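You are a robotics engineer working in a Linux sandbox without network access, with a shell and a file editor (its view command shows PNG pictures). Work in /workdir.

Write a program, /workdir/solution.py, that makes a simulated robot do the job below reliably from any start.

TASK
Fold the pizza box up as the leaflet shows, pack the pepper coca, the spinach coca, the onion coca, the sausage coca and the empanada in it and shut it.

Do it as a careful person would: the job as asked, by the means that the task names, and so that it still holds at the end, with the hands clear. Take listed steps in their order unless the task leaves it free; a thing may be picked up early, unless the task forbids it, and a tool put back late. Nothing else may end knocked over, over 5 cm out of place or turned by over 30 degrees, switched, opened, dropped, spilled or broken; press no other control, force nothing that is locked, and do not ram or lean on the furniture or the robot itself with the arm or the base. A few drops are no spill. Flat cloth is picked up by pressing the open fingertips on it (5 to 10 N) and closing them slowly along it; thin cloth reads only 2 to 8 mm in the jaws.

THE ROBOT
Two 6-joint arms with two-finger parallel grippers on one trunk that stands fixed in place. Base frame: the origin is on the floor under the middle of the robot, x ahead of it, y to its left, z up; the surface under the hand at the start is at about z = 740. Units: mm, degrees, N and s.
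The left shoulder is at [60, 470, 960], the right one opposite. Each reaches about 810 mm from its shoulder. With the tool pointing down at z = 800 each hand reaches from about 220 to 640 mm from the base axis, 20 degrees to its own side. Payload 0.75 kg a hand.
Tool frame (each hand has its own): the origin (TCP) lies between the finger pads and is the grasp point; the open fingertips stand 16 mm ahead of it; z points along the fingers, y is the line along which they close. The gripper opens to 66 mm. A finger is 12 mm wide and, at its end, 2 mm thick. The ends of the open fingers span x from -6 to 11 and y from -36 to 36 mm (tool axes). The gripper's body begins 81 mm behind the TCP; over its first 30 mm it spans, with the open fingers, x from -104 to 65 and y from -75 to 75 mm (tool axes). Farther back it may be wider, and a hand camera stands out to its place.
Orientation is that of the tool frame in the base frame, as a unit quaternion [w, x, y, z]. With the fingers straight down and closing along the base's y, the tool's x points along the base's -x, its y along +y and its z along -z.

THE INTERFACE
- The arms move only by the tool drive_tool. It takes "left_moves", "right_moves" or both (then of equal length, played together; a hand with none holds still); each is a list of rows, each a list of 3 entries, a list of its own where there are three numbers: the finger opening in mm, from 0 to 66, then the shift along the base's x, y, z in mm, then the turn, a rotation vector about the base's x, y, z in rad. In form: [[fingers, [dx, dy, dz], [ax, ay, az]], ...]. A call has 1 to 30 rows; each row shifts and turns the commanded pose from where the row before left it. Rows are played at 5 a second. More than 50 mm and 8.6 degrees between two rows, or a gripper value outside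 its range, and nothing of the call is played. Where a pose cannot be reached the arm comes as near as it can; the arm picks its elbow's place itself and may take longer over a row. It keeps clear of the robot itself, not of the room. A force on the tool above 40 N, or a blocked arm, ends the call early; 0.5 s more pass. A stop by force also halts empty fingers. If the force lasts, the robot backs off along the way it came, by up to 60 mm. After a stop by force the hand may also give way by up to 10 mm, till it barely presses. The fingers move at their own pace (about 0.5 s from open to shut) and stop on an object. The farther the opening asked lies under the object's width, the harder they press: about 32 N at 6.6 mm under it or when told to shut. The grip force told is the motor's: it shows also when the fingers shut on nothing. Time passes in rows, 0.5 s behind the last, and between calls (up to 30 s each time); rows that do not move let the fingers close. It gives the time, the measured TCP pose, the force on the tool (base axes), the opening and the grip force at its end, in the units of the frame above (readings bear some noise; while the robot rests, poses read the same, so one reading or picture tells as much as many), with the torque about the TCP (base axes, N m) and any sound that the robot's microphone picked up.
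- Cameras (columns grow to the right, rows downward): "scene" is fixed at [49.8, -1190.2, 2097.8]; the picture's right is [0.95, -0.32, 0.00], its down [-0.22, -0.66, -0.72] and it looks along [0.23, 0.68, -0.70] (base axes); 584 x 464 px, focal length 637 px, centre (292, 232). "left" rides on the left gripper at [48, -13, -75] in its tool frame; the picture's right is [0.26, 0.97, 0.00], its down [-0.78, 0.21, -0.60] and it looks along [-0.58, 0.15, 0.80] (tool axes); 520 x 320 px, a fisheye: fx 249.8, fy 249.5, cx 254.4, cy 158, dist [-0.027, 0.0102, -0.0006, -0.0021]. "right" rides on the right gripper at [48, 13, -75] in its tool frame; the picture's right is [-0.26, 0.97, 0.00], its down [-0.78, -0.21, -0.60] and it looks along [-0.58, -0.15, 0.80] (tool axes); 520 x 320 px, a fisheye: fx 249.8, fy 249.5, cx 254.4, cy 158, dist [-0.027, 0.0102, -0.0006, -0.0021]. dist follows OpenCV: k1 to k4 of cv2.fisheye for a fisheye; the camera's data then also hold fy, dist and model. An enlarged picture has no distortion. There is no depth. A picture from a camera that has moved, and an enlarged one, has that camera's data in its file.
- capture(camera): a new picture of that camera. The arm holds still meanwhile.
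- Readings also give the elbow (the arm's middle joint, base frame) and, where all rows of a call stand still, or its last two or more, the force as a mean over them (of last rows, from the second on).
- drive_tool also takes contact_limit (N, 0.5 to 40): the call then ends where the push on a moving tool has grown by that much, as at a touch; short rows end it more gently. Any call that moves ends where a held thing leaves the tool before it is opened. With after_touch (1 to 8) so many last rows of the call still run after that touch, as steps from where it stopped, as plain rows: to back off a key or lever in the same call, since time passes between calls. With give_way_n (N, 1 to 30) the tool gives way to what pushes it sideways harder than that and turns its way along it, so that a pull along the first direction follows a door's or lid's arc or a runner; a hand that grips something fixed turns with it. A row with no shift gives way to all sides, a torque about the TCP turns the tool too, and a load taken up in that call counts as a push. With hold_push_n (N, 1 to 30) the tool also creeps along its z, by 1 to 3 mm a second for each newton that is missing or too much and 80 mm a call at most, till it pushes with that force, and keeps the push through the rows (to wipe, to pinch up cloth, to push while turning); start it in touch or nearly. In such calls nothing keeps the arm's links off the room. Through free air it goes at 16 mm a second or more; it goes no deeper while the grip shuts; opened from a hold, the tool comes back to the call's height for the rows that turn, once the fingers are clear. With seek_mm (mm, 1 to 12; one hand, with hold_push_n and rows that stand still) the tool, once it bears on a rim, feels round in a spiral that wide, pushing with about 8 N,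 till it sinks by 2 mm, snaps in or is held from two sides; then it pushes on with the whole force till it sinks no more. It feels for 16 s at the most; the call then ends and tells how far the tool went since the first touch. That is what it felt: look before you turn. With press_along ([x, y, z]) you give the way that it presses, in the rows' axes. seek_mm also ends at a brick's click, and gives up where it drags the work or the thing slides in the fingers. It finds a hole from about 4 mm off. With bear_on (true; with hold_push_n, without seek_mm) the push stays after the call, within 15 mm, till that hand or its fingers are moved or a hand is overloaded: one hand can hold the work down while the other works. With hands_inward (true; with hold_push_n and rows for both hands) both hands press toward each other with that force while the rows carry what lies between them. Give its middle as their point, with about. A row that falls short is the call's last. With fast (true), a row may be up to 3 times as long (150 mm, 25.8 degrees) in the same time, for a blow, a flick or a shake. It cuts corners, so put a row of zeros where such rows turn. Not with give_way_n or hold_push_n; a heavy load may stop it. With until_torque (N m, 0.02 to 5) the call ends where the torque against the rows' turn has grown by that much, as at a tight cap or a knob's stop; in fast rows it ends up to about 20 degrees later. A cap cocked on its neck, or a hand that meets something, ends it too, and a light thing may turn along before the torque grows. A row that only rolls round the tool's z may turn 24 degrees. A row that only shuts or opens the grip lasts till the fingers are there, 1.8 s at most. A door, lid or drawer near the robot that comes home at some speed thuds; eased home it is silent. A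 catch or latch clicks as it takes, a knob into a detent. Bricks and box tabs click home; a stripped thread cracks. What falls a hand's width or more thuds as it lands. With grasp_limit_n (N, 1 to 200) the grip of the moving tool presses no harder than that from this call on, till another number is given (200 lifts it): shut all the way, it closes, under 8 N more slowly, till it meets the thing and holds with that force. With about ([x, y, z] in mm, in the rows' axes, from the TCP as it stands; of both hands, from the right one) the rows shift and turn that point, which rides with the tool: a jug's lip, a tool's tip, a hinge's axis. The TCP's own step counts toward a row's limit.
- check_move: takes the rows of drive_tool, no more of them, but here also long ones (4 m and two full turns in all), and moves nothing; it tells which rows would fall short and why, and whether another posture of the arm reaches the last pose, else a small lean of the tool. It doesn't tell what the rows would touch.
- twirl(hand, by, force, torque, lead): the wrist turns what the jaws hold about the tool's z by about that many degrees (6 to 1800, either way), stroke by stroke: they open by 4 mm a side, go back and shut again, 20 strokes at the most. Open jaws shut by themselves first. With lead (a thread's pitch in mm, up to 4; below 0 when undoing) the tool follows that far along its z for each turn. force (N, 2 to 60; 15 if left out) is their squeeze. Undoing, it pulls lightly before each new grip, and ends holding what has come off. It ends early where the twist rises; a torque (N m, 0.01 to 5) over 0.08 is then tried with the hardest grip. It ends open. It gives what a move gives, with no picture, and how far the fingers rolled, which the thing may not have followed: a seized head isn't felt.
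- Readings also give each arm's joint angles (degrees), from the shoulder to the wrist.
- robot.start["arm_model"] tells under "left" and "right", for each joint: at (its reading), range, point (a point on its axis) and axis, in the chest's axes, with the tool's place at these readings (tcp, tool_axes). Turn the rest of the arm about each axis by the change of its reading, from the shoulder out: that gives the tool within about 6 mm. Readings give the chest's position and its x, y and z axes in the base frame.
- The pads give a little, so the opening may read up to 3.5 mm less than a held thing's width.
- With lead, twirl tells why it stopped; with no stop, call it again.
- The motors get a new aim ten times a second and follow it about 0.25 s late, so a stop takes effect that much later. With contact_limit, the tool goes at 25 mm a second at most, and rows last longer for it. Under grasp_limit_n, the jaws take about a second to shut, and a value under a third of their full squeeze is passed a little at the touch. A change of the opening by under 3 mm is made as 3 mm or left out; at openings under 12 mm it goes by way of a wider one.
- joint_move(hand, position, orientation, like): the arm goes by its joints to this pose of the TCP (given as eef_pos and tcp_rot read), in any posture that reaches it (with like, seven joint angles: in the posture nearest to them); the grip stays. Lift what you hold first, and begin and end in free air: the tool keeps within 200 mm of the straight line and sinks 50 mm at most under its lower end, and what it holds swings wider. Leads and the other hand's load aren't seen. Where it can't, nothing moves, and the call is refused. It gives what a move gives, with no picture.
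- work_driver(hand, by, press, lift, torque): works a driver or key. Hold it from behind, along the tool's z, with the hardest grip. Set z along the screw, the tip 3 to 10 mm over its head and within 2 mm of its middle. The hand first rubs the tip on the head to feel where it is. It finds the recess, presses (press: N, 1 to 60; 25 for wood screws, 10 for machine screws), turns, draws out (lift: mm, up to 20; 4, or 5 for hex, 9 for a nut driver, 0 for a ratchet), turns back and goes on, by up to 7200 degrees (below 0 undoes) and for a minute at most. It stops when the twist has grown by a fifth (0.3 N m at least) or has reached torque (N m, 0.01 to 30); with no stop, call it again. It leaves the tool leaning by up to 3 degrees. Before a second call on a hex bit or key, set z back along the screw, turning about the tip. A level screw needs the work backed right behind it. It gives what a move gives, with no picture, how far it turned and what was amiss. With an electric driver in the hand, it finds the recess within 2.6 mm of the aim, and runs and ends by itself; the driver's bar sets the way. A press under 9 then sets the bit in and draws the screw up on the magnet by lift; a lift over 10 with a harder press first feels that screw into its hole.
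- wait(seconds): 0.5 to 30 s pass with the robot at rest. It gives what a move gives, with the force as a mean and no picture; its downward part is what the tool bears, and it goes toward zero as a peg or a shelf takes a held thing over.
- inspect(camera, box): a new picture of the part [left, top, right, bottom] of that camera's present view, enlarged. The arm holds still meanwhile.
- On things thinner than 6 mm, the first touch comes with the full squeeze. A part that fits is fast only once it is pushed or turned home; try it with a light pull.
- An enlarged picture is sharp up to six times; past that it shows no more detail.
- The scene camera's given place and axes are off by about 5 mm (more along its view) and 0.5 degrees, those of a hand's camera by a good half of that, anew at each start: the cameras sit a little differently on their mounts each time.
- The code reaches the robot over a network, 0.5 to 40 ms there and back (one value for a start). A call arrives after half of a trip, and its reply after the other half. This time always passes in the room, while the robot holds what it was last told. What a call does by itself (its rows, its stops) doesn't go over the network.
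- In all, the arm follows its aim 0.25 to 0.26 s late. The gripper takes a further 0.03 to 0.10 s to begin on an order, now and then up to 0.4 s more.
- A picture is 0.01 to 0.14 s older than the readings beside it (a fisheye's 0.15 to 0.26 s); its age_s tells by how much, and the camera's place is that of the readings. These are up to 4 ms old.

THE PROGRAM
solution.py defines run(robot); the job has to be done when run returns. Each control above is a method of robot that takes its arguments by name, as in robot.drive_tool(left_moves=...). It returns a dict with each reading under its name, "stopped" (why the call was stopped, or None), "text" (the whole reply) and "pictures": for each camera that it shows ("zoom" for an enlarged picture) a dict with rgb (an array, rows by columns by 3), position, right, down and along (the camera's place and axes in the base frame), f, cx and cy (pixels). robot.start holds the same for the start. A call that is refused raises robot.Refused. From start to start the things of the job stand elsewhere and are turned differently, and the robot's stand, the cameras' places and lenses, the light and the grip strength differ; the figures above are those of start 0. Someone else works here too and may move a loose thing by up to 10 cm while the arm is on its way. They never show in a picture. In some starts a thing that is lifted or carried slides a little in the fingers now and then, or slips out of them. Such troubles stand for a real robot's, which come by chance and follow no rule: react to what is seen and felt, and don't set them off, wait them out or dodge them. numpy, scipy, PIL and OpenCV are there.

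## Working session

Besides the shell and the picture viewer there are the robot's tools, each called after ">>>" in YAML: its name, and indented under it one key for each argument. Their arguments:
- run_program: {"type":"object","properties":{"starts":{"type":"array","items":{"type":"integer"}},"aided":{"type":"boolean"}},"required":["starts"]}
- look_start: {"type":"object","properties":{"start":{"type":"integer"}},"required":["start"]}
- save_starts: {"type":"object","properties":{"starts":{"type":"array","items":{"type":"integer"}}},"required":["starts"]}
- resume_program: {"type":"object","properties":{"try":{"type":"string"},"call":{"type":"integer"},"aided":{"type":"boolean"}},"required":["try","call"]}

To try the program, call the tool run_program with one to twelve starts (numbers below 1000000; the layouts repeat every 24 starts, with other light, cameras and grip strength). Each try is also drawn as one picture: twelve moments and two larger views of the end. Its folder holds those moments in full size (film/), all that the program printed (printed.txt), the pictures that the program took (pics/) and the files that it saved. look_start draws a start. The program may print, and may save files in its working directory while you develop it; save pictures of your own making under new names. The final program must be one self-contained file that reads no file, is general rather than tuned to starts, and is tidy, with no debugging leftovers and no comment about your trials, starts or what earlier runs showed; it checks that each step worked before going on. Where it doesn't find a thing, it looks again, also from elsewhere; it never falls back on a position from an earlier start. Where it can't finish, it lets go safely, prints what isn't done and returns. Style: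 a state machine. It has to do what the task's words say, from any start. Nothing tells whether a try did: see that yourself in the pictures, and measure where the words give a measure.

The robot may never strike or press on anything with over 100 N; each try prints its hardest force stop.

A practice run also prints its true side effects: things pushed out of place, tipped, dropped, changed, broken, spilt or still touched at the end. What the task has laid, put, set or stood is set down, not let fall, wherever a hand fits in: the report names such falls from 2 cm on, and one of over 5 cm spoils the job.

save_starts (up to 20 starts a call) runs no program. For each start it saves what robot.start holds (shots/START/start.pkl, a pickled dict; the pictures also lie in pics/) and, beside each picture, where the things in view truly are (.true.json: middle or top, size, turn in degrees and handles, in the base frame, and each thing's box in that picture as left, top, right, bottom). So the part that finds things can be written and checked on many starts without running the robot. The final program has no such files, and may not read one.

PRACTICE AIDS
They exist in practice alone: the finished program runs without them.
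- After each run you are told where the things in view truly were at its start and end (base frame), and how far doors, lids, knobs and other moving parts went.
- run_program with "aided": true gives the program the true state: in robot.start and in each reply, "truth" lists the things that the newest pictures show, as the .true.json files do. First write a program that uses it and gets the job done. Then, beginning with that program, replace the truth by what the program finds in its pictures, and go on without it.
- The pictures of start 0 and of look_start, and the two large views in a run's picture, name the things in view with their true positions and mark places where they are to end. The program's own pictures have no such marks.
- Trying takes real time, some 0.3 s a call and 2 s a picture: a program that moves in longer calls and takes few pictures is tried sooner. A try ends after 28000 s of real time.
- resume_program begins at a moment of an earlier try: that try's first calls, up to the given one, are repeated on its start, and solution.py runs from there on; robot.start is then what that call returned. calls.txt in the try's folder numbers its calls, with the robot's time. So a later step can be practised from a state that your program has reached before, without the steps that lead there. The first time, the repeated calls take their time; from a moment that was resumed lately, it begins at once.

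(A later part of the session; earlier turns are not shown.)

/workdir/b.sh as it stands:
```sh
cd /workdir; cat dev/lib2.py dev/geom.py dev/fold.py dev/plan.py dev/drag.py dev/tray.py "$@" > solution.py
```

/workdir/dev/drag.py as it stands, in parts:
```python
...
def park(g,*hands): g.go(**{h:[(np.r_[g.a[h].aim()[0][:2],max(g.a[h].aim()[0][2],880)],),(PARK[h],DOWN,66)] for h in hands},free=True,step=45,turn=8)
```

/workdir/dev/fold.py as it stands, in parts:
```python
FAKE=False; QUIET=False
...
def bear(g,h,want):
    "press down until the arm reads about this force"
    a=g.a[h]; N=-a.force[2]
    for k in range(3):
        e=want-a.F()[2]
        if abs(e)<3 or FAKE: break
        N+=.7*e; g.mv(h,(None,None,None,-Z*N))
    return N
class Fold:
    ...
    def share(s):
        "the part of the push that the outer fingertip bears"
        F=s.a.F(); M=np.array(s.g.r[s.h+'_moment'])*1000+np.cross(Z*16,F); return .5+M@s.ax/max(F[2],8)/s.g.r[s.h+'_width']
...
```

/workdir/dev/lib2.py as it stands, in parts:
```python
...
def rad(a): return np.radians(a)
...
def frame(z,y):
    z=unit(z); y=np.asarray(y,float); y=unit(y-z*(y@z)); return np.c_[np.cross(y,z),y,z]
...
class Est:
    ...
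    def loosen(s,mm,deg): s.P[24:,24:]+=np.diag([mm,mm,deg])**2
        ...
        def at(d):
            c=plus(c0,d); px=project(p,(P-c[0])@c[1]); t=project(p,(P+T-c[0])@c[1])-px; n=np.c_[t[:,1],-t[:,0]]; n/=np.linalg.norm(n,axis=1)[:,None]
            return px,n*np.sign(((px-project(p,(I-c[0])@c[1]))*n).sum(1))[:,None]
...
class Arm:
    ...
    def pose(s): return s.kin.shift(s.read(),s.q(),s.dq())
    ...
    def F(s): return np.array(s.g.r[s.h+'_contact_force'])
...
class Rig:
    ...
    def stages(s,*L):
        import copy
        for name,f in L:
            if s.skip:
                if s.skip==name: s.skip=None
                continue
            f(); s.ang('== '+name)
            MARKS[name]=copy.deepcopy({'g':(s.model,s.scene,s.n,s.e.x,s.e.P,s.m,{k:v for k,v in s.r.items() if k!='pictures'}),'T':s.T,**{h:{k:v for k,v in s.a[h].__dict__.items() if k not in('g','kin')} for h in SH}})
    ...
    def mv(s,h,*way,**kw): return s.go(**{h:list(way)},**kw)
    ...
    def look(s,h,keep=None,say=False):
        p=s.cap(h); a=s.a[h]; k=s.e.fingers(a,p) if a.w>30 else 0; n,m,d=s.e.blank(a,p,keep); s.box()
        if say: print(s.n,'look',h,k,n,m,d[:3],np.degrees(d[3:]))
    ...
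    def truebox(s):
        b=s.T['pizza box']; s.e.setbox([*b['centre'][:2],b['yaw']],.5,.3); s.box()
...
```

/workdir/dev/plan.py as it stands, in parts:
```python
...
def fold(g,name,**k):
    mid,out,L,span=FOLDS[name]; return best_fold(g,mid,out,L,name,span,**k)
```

>>> run_program:
  starts: [0,21]
  aided: true

```text
start 0: the program ran to its end; ended at 127 s after 86 calls; force stops 0; side effects: none; picture: runs/034_start0/film.png
truly, at the start (base frame, mm): pizza box middle [442.0, 134.0, 741.0], turned 179.0 degrees; pepper coca middle [365.0, 463.0, 760.0], turned -62.0 degrees; pizza box inside top [442.0, 132.0, 743.0], turned 179.0 degrees; spinach coca middle [437.0, 509.0, 760.0], turned -64.0 degrees; onion coca middle [509.0, 555.0, 760.0], turned -54.0 degrees; sausage coca middle [431.0, -427.0, 760.0], turned 23.0 degrees; empanada middle [398.0, -348.0, 760.0], turned 26.0 degrees; pizza box right lid wing middle [319.0, -96.0, 741.0], turned to 0.0 degrees (shut 90.0, open 0.0); pizza box right front ear middle [318.0, 255.0, 741.0], turned to -0.0 degrees (shut 90.0, open 0.0); pizza box right back ear middle [312.0, 21.0, 741.0], turned to 0.0 degrees (shut 90.0, open 0.0); pizza box wall top middle [445.0, 280.0, 741.0], turned to -0.0 degrees (shut 90.0, open 0.0); pizza box inner wall middle [446.0, 308.0, 741.0], turned to -0.0 degrees (shut 90.0, open 0.0); pizza box front wall middle [445.0, 251.0, 741.0], turned to -0.0 degrees (shut 90.0, open 0.0); pizza box lid middle [436.0, -95.0, 741.0], turned to 0.0 degrees (shut 90.0, open 0.0); pizza box back wall middle [439.0, 17.0, 741.0], turned to -0.0 degrees (shut 90.0, open 0.0); pizza box right side middle [314.0, 137.0, 741.0], turned to 0.0 degrees (shut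 90.0, open 0.0)
truly, at the end (base frame, mm): pizza box middle [397.0, 25.0, 741.0], turned 180.0 degrees; pepper coca middle [365.0, 463.0, 760.0], turned -62.0 degrees; pizza box inside top [397.0, 23.0, 743.0], turned 180.0 degrees; spinach coca middle [437.0, 509.0, 760.0], turned -64.0 degrees; onion coca middle [509.0, 555.0, 760.0], turned -54.0 degrees; sausage coca middle [425.0, -475.0, 760.0], turned 22.0 degrees; empanada middle [393.0, -397.0, 760.0], turned 25.0 degrees; pizza box lid flap middle [394.0, -312.0, 742.0], turned to 2.2 degrees (shut 90.0, open 0.0); serving board middle [409.0, -438.0, 745.0], turned 22.0 degrees; pizza box right lid wing middle [278.0, -207.0, 742.0], turned to 0.3 degrees (shut 90.0, open 0.0); pizza box lid middle [395.0, -204.0, 741.0], turned to -0.0 degrees (shut 90.0, open 0.0); serving board middle [437.0, 509.0, 745.0], turned -57.0 degrees; pizza box inner wall middle [398.0, 199.0, 742.0], turned to 0.0 degrees (shut 90.0, open 0.0); pizza box wall top middle [398.0, 171.0, 742.0], turned to 0.0 degrees (shut 90.0, open 0.0); pizza box right front ear middle [271.0, 143.0, 747.0], turned to 0.0 degrees (shut 90.0, open 0.0); pizza box front wall middle [398.0, 142.0, 742.0], turned to 0.0 degrees (shut 90.0, open 0.0)
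truly, parts that move: pizza box right lid wing turns from 90 (shut) to 0 (open) degrees: 0 at the start, 0 to 0.4 on the way, 0.3 at the end; pizza box right front ear turns from 90 (shut) to 0 (open) degrees: -0 at the start, -0 to -0 on the way, 0 at the end; pizza box right back ear turns from 90 (shut) to 0 (open) degrees: 0 at the start, 0 to 0 on the way, 0 at the end; pizza box wall top turns from 90 (shut) to 0 (open) degrees: -0 at the start, -0 to -0 on the way, 0 at the end; pizza box inner wall turns from 90 (shut) to 0 (open) degrees: -0 at the start, -0 to -0 on the way, 0 at the end; pizza box front wall turns from 90 (shut) to 0 (open) degrees: -0 at the start, -0 to 0.1 on the way, 0 at the end; pizza box lid turns from 90 (shut) to 0 (open) degrees: 0 at the start, 0 to 0.1 on the way, -0 at the end; pizza box back wall turns from 90 (shut) to 0 (open) degrees: -0 at the start, -0.1 to -0 on the way, 0 at the end
15 == cal box 442 134 741 179  
19 dragged box 401 24 741 -179  LLW=0.5
20 fix [ 0.   2.2 -2.2] [0.7 9.7 1.5] box 401 24 741 -179  LLW=0.5
21 fix [ 0.1  2.3 -2.2] [3.  1.1 0.9] box 401 24 741 -179  LLW=0.5
22 fix [ 0.2  2.3 -2.2] [ 0.8 -0.7 -0.2] box 401 24 741 -179  LLW=0.5
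23 up box 401 24 741 -179  
25 == place box 401 24 741 -179  
r sh-0.1 w59: -0.5/9 -0.1/9 9.3/0 z0=-1.8 t=10 a=0
r sh0.7 w64: -0.2/9 -0.1/10 0.4/10 12.0/0 11.6/0 13.5/0 16.1/0 18.1/0 z0=-1.9 t=28 a=2
l sh0.6 w60: -0.4/9 -0.5/10 -0.4/9 -0.3/10 -0.4/9 -0.1/9 0.0/9 -0.0/9 z0=1.5 t=28 a=32
l sh-0.1 w64: -0.4/9 6.3/2 z0=3.1 t=7 a=0
86 == t box 397 25 741 180  LF=2.2

start 21: the program ran to its end; ended at 118 s after 85 calls; force stops 0; side effects: none; picture: runs/034_start21/film.png
truly, at the start (base frame, mm): pizza box middle [376.0, 18.0, 741.0], turned 171.0 degrees; pepper coca middle [400.0, 286.0, 760.0], turned -65.0 degrees; pizza box inside top [376.0, 17.0, 743.0], turned 171.0 degrees; spinach coca middle [473.0, 328.0, 760.0], turned -66.0 degrees; onion coca middle [547.0, 371.0, 760.0], turned -56.0 degrees; sausage coca middle [445.0, -457.0, 760.0], turned 99.0 degrees; empanada middle [361.0, -470.0, 760.0], turned 102.0 degrees; pizza box back wall middle [359.0, -98.0, 741.0], turned to -0.0 degrees (shut 90.0, open 0.0); pizza box lid middle [342.0, -208.0, 741.0], turned to 0.0 degrees (shut 90.0, open 0.0); pizza box right back ear middle [233.0, -78.0, 741.0], turned to 0.0 degrees (shut 90.0, open 0.0); pizza box right lid wing middle [226.0, -194.0, 741.0], turned to 0.0 degrees (shut 90.0, open 0.0); pizza box right front ear middle [268.0, 153.0, 741.0], turned to -0.0 degrees (shut 90.0, open 0.0); pizza box left back ear middle [485.0, -116.0, 741.0], turned to 0.0 degrees (shut 90.0, open 0.0); pizza box left lid wing middle [458.0, -229.0, 741.0], turned to 0.0 degrees (shut 90.0, open 0.0); pizza box front wall middle [394.0, 134.0, 741.0], turned to -0.0 degrees (shut 90.0, open 0.0); pizza box wall top middle [398.0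, 163.0, 741.0], turned to -0.0 degrees (shut 90.0, open 0.0)
truly, at the end (base frame, mm): pizza box middle [387.0, 17.0, 741.0], turned 176.0 degrees; pepper coca middle [400.0, 286.0, 760.0], turned -65.0 degrees; pizza box inside top [387.0, 15.0, 743.0], turned 176.0 degrees; spinach coca middle [473.0, 328.0, 760.0], turned -66.0 degrees; onion coca middle [547.0, 371.0, 760.0], turned -56.0 degrees; sausage coca middle [445.0, -457.0, 760.0], turned 99.0 degrees; empanada middle [361.0, -470.0, 760.0], turned 102.0 degrees; pizza box lid flap middle [364.0, -319.0, 744.0], turned to 7.4 degrees (shut 90.0, open 0.0); serving board middle [403.0, -463.0, 745.0], turned 99.0 degrees; serving board middle [473.0, 328.0, 745.0], turned -60.0 degrees; pizza box lid middle [372.0, -212.0, 742.0], turned to -0.0 degrees (shut 90.0, open 0.0); pizza box right lid wing middle [255.0, -207.0, 742.0], turned to 0.2 degrees (shut 90.0, open 0.0); pizza box inner wall middle [400.0, 191.0, 742.0], turned to -0.0 degrees (shut 90.0, open 0.0); pizza box right front ear middle [269.0, 143.0, 742.0], turned to 0.2 degrees (shut 90.0, open 0.0); pizza box wall top middle [398.0, 163.0, 742.0], turned to -0.0 degrees (shut 90.0, open 0.0); pizza box left lid wing middle [488.0, -223.0, 742.0], turned to 0.2 degrees (shut 90.0, open 0.0)
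truly, parts that move: pizza box back wall turns from 90 (shut) to 0 (open) degrees: -0 at the start, -0.1 to 0.2 on the way, 0 at the end; pizza box lid turns from 90 (shut) to 0 (open) degrees: 0 at the start, -0.1 to 0.1 on the way, -0 at the end; pizza box right back ear turns from 90 (shut) to 0 (open) degrees: 0 at the start, 0 to 0.1 on the way, 0.1 at the end; pizza box right lid wing turns from 90 (shut) to 0 (open) degrees: 0 at the start, 0 to 0.2 on the way, 0.2 at the end; pizza box right front ear turns from 90 (shut) to 0 (open) degrees: -0 at the start, -0 to 0.2 on the way, 0.2 at the end; pizza box left back ear turns from 90 (shut) to 0 (open) degrees: 0 at the start, 0 to 0.2 on the way, 0.2 at the end; pizza box left lid wing turns from 90 (shut) to 0 (open) degrees: 0 at the start, 0 to 11.9 on the way, 0.2 at the end; pizza box front wall turns from 90 (shut) to 0 (open) degrees: -0 at the start, -0 to 0.3 on the way, 0.2 at the end
15 == cal box 376 18 741 171  
19 dragged box 389 15 741 176  
20 fix [-3.5 -0.3 -1.7] [-1.2  3.1  0.8] box 389 15 741 176  
21 fix [-3.5 -0.4 -1.7] [-1.4  3.1  0.8] box 389 15 741 176  
22 fix [-3.5 -0.5 -1.8] [-1.7  2.8  0.8] box 390 15 741 176  
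23 up box 389 15 742 176  
25 == place box 389 15 742 176  
r sh-0.2 w60: -0.5/10 0.1/9 8.6/0 z0=-0.2 t=10 a=0
r sh0.7 w63: -0.1/10 0.0/10 0.2/10 0.4/10 0.5/11 1.1/10 13.5/0 15.4/0 z0=-0.6 t=28 a=7
r sh-0.0 w60: -0.3/9 -0.3/10 0.0/11 -0.2/10 12.3/0 14.0/0 16.9/0 19.6/0 z0=-0.3 t=28 a=1
r sh0.1 w55: 2.8/0 z0=1.5 t=3 a=0
85 == t box 387 17 741 176  LF=7.4
```

```bash
cd /workdir && for R in $(ls -d runs/* | tail -2); do echo $R; grep -v '^ *$' $R/printed.txt | cut -c1-150; done
```

```text
runs/034_start0
15 == cal box 442 134 741 179  
19 dragged box 401 24 741 -179  LLW=0.5
20 fix [ 0.   2.2 -2.2] [0.7 9.7 1.5] box 401 24 741 -179  LLW=0.5
21 fix [ 0.1  2.3 -2.2] [3.  1.1 0.9] box 401 24 741 -179  LLW=0.5
22 fix [ 0.2  2.3 -2.2] [ 0.8 -0.7 -0.2] box 401 24 741 -179  LLW=0.5
23 up box 401 24 741 -179  
25 == place box 401 24 741 -179  
r sh-0.1 w59: -0.5/9 -0.1/9 9.3/0 z0=-1.8 t=10 a=0
r sh0.7 w64: -0.2/9 -0.1/10 0.4/10 12.0/0 11.6/0 13.5/0 16.1/0 18.1/0 z0=-1.9 t=28 a=2
l sh0.6 w60: -0.4/9 -0.5/10 -0.4/9 -0.3/10 -0.4/9 -0.1/9 0.0/9 -0.0/9 z0=1.5 t=28 a=32
l sh-0.1 w64: -0.4/9 6.3/2 z0=3.1 t=7 a=0
86 == t box 397 25 741 180  LF=2.2
runs/034_start21
15 == cal box 376 18 741 171  
19 dragged box 389 15 741 176  
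20 fix [-3.5 -0.3 -1.7] [-1.2  3.1  0.8] box 389 15 741 176  
21 fix [-3.5 -0.4 -1.7] [-1.4  3.1  0.8] box 389 15 741 176  
22 fix [-3.5 -0.5 -1.8] [-1.7  2.8  0.8] box 390 15 741 176  
23 up box 389 15 742 176  
25 == place box 389 15 742 176  
r sh-0.2 w60: -0.5/10 0.1/9 8.6/0 z0=-0.2 t=10 a=0
r sh0.7 w63: -0.1/10 0.0/10 0.2/10 0.4/10 0.5/11 1.1/10 13.5/0 15.4/0 z0=-0.6 t=28 a=7
r sh-0.0 w60: -0.3/9 -0.3/10 0.0/11 -0.2/10 12.3/0 14.0/0 16.9/0 19.6/0 z0=-0.3 t=28 a=1
r sh0.1 w55: 2.8/0 z0=1.5 t=3 a=0
85 == t box 387 17 741 176  LF=7.4
```

```bash
cd /workdir
cat dev/e6.py | cut -c1-190; for r in 013_start3 014_start3 015_start3 016_start3; do echo $r; grep -v '^ *$' runs/$r/printed.txt | cut -c1-110 | tail -7; done; grep -l chisel dev/e*.py
```

```text
def main(g,robot):
    g.box(); U,V,W=g.U,g.V,g.W
    P=W(0,50,3); press(g,'right',P,natural('right',P,15),force=18,w=0); g.box()
    h='left'
    R,s=chisel(V,40,X); y=s*27
    press(g,h,W(0,-212,0),R,y,force=0,w=50)
    g.cap(h); g.ang(); a=g.a[h]
    g.mv(h,(tipto(W(0,-200,-2),R,y),),step=3); g.st(h,y)
    for f in (3,6,9):
        g.mv(h,(None,None,None,V*f)); g.st(h,y,'push')
    g.cap(h)
    for z in (0,2,4,6,9,12,16):
        g.mv(h,(tipto(W(0,-200,z),R,y),),step=2); g.st(h,y,'up')
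    g.cap(h); g.zoom(W(0,-100,30),400)
    for v in range(-190,-70,15):
        g.mv(h,(tipto(W(0,v,20),R,y),None,None,V*2),step=4); g.st(h,y,'in')
    g.cap(h); g.zoom(W(0,-100,30),400)
    for v in (-100,-130,-200):
        g.mv(h,(tipto(W(0,v,20),R,y),None,None,-U*0),step=4); g.st(h,y,'out')
    g.note(robot.wait(seconds=5)); g.ang()
    g.cap(h); g.zoom(W(0,-100,30),400); g.ang()
013_start3
!! 3 right None ["row 3 (row 3: the arm can't take that pose from this posture; short by 4.0 mm and 0.0 degree
014_start3
28 in tip[  2.4 -97.6  18.7] F[ 3.7 -3.9  1.9] box 369 -35 741 175  IW=1 WT=1
29 in tip[  3.1 -82.9  17.2] F[ 4.5 -4.1  2.8] box 369 -35 741 175  IW=1 WT=1
32 out tip[  -0.2 -101.    15.7] F[-4.1  4.6 -4.2] box 369 -35 741 175  IW=1 WT=1
33 out tip[  -1.2 -130.8   17.1] F[-4.4  3.5 -4.6] box 369 -35 741 175  IW=1 WT=1
34 out tip[  -1.7 -201.8   19.8] F[-4.4  3.1 -4.3] box 369 -35 741 175  IW=1 WT=1
34  box 369 -35 741 175  IW=1 WT=1
36  box 369 -35 741 175  IW=1 WT=1
015_start3
15 up tip[  -3.1 -195.8    2.8] F[ -0.8 -14.9  -3.3] box 369 -35 741 175  FW=0
16 up tip[  -3.  -195.6    3.8] F[ -2.4 -13.3  -6.1] box 369 -35 741 175  FW=1
17 up tip[  -3.1 -195.     9.1] F[ -2.6 -13.5  -4.7] box 369 -35 741 175  IW=2 WT=2 FW=2
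18 up tip[  16.9 -168.4   20.6] F[ 1.1  1.3 -4.5] box 370 -35 741 175  
20 back tip[  -0.6 -213.7   20.6] F[-4.9  3.5 -4.3] box 370 -35 741 175  
24  tip[  -3.  -205.7    1.7] F[ 7.3 -9.8 12.6] box 370 -35 741 175  
!! 25 left stopped in row 2 (right hand): the force on the tool passed its limit  []
016_start3
!! 11 left None ['row 6 (row 6: the arm is stretched; short by 15.0 mm and 0.0 degrees)']
dev/e6.py
dev/e7.py
```

```bash
cd /workdir && cat > dev/e14.py <<'E'
def trial(s,grip=15,t0=-3.8,first=False,P=8):
    g,h=s.g,s.h; s.frame(); d=62.5-s.L
    if first: g.mv(h,s.at(s.H-s.o*d+Z*70,t0,66),free=True,step=45,turn=8); g.e.loosen(4,2); g.look(h)
    g.truebox(); s.frame(); I=s.H-s.o*d+Z*4; hov=12
    g.mv(h,s.at(I+Z*hov,t0,66),free=True); g.mv(h,s.at(I+Z*hov,t0,66),s.at(I+Z*6,t0,66),free=True,step=12)
    g.mv(h,s.at(I,t0,66),(None,None,None,-Z*10),step=3); N=bear(g,h,24); out=f'{h[0]} sh'; t=t0; I=I-Z
    for k in range(8):
        sh=s.share(); out+=f' {sh:.1f}'
        if sh<.45: break
        t+=.35; g.mv(h,s.at(I,t,66))
    w=s.L+d; g.mv(h,s.at(I,t,w,9,-Z*N-s.o*P/2),(None,),(None,),late=True,grasp_limit_n=grip); out+=f' F{s.a.F()[2]:.0f} w{g.r[h+"_width"]:.0f}:'
    def z(): p,R=s.a.pose(); return (p+R@[s.xc,s.so*g.r[h+'_width']/2,16])[2]-740
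    z0=z()
    for t in (1,6,11,16,21,28):
        g.mv(h,s.at(I-s.o*(t+3)*.3,t,w-t/10,15,-Z*N-s.o*P)); a=g.T[s.name]['now'] if not FAKE else 9; out+=f" {z()-z0-s.L*np.sin(rad(a)):.1f}/{g.r[h+'_grip_force']:.0f}/{g.r[h+'_width']:.0f}"
        if a<1 or FAKE: break
    p,R=s.a.pose(); I=p+R@[s.xc,-s.so*g.r[h+'_width']/2,16]
    g.mv(h,s.at(I,t,g.r[h+'_width'],15,-Z*N),(None,None,None,-Z*5),s.at(I,t,66),(None,),(None,None,None,[0,0,0]),s.at(I+Z*30,5,66)); print(out,f't={t} a={a:.0f}',g.T['pizza box']['centre'][:2])
def main(g,robot):
    def t():
        g.strict=False
        for name in ('left lid wing','lid flap','right side','left side','right lid wing'):
            g.truebox(); k,m=fold(g,name); print(name,k.lean0,round(m,1),end=' ')
            if m>0: trial(k,first=True); park(g,k.h)
    g.stages(('place',0),('t',t))
RESUME=('034_start21','place')
E
sh b.sh dev/e14.py
```

```text
(no output)
```

>>> resume_program:
  try: "034_start21"
  call: 25
  aided: true

```text
start 21: the program ran to its end; ended at 123 s after 57 calls; force stops 1, the hardest at 40 N; side effects: none; picture: runs/035_start21/film.png
truly, at the start (base frame, mm): pizza box middle [376.0, 18.0, 741.0], turned 171.0 degrees; pepper coca middle [400.0, 286.0, 760.0], turned -65.0 degrees; pizza box inside top [376.0, 17.0, 743.0], turned 171.0 degrees; spinach coca middle [473.0, 328.0, 760.0], turned -66.0 degrees; onion coca middle [547.0, 371.0, 760.0], turned -56.0 degrees; sausage coca middle [445.0, -457.0, 760.0], turned 99.0 degrees; empanada middle [361.0, -470.0, 760.0], turned 102.0 degrees; pizza box back wall middle [359.0, -98.0, 741.0], turned to -0.0 degrees (shut 90.0, open 0.0); pizza box lid middle [342.0, -208.0, 741.0], turned to 0.0 degrees (shut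 90.0, open 0.0); pizza box right back ear middle [233.0, -78.0, 741.0], turned to 0.0 degrees (shut 90.0, open 0.0); pizza box right lid wing middle [226.0, -194.0, 741.0], turned to 0.0 degrees (shut 90.0, open 0.0); pizza box right front ear middle [268.0, 153.0, 741.0], turned to -0.0 degrees (shut 90.0, open 0.0); pizza box left back ear middle [485.0, -116.0, 741.0], turned to 0.0 degrees (shut 90.0, open 0.0); pizza box left lid wing middle [458.0, -229.0, 741.0], turned to 0.0 degrees (shut 90.0, open 0.0); pizza box front wall middle [394.0, 134.0, 741.0], turned to -0.0 degrees (shut 90.0, open 0.0); pizza box wall top middle [398.0, 163.0, 741.0], turned to -0.0 degrees (shut 90.0, open 0.0)
truly, at the end (base frame, mm): pizza box middle [381.0, 48.0, 741.0], turned 170.0 degrees; pepper coca middle [401.0, 315.0, 760.0], turned -70.0 degrees; pizza box inside top [380.0, 47.0, 743.0], turned 170.0 degrees; spinach coca middle [479.0, 350.0, 760.0], turned -72.0 degrees; onion coca middle [556.0, 385.0, 760.0], turned -62.0 degrees; sausage coca middle [445.0, -457.0, 760.0], turned 99.0 degrees; empanada middle [361.0, -470.0, 760.0], turned 102.0 degrees; pizza box lid flap middle [324.0, -284.0, 742.0], turned to 0.4 degrees (shut 90.0, open 0.0); serving board middle [403.0, -463.0, 745.0], turned 99.0 degrees; serving board middle [479.0, 352.0, 745.0], turned -66.0 degrees; pizza box inner wall middle [410.0, 221.0, 742.0], turned to 0.4 degrees (shut 90.0, open 0.0); pizza box right front ear middle [275.0, 186.0, 742.0], turned to 0.3 degrees (shut 90.0, open 0.0); pizza box lid middle [342.0, -178.0, 742.0], turned to -0.0 degrees (shut 90.0, open 0.0); pizza box wall top middle [405.0, 193.0, 742.0], turned to 0.5 degrees (shut 90.0, open 0.0);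 pizza box front wall middle [400.0, 164.0, 742.0], turned to 0.3 degrees (shut 90.0, open 0.0); pizza box right lid wing middle [226.0, -161.0, 742.0], turned to 0.5 degrees (shut 90.0, open 0.0)
truly, parts that move: pizza box back wall turns from 90 (shut) to 0 (open) degrees: -0 at the start, -0.2 to 0.2 on the way, 0 at the end; pizza box lid turns from 90 (shut) to 0 (open) degrees: 0 at the start, -0.2 to 0.2 on the way, -0 at the end; pizza box right back ear turns from 90 (shut) to 0 (open) degrees: 0 at the start, 0 to 0.4 on the way, 0.4 at the end; pizza box right lid wing turns from 90 (shut) to 0 (open) degrees: 0 at the start, 0 to 0.5 on the way, 0.5 at the end; pizza box right front ear turns from 90 (shut) to 0 (open) degrees: -0 at the start, -0 to 0.4 on the way, 0.3 at the end; pizza box left back ear turns from 90 (shut) to 0 (open) degrees: 0 at the start, 0 to 0.2 on the way, 0.2 at the end; pizza box left lid wing turns from 90 (shut) to 0 (open) degrees: 0 at the start, 0 to 7.6 on the way, 0.6 at the end; pizza box front wall turns from 90 (shut) to 0 (open) degrees: -0 at the start, -0 to 0.7 on the way, 0.3 at the end
left lid wing 6 1.0 r sh 1.0 0.4 F14 w56: 0.0/9/52 0.6/8/51 8.9/0/46 t=11 a=0 [378.0, 23.0]
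lid flap 6 1.2 !! 51 right stopped in row 1 (right hand): the force on the tool passed its limit  []
r sh 1.0 0.9 0.9 -0.1 F26 w62: -0.2/6/58 6.1/0/45 t=6 a=0 [382.0, 38.0]
right side 6 1.2 l sh 1.1 0.8 0.8 0.8 0.8 0.8 0.1 F23 w57: -0.1/0/48 t=1 a=1 [414.0, 34.0]
left side 18 1.3 r sh 0.1 F14 w57: 0.4/5/50 0.8/5/49 8.7/0/45 t=11 a=0 [381.0, 48.0]
right lid wing 6 -0.5 82 == t box 381 48 741 170  RLW=0.5 WT=0.5
```

```bash
cd /workdir; ls; ls dev; wc -l dev/*.py
```

```text
b.sh
dev
last.sh
mont.py
pics
runs
shots
solution.py
start0
view
an1.py
an2.py
an3.py
an4.py
an5.py
cal1.pkl
cal1.py
cal2.py
cal3.py
cal4.py
cal5.py
drag.py
e1.py
e10.py
e11.py
e12.py
e13.py
e14.py
e2.py
e3.py
e4.py
e5.py
e6.py
e7.py
e8.py
e9.py
fake.py
fold.py
geom.py
lay.py
lib0.py
lib1.py
lib2.py
plan.py
rect.npy
t1.py
tray.py
vis0.py
   23 dev/an1.py
   18 dev/an2.py
   18 dev/an3.py
   21 dev/an4.py
   12 dev/an5.py
   14 dev/cal1.py
   20 dev/cal2.py
   14 dev/cal3.py
   35 dev/cal4.py
   46 dev/cal5.py
   27 dev/drag.py
   25 dev/e1.py
   22 dev/e10.py
   48 dev/e11.py
   37 dev/e12.py
    8 dev/e13.py
   26 dev/e14.py
   23 dev/e2.py
   28 dev/e3.py
   27 dev/e4.py
   12 dev/e5.py
   21 dev/e6.py
   21 dev/e7.py
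   10 dev/e8.py
   19 dev/e9.py
   43 dev/fake.py
   74 dev/fold.py
   26 dev/geom.py
   22 dev/lay.py
  135 dev/lib0.py
  155 dev/lib1.py
  282 dev/lib2.py
   26 dev/plan.py
    7 dev/t1.py
   34 dev/tray.py
   70 dev/vis0.py
 1449 total
```

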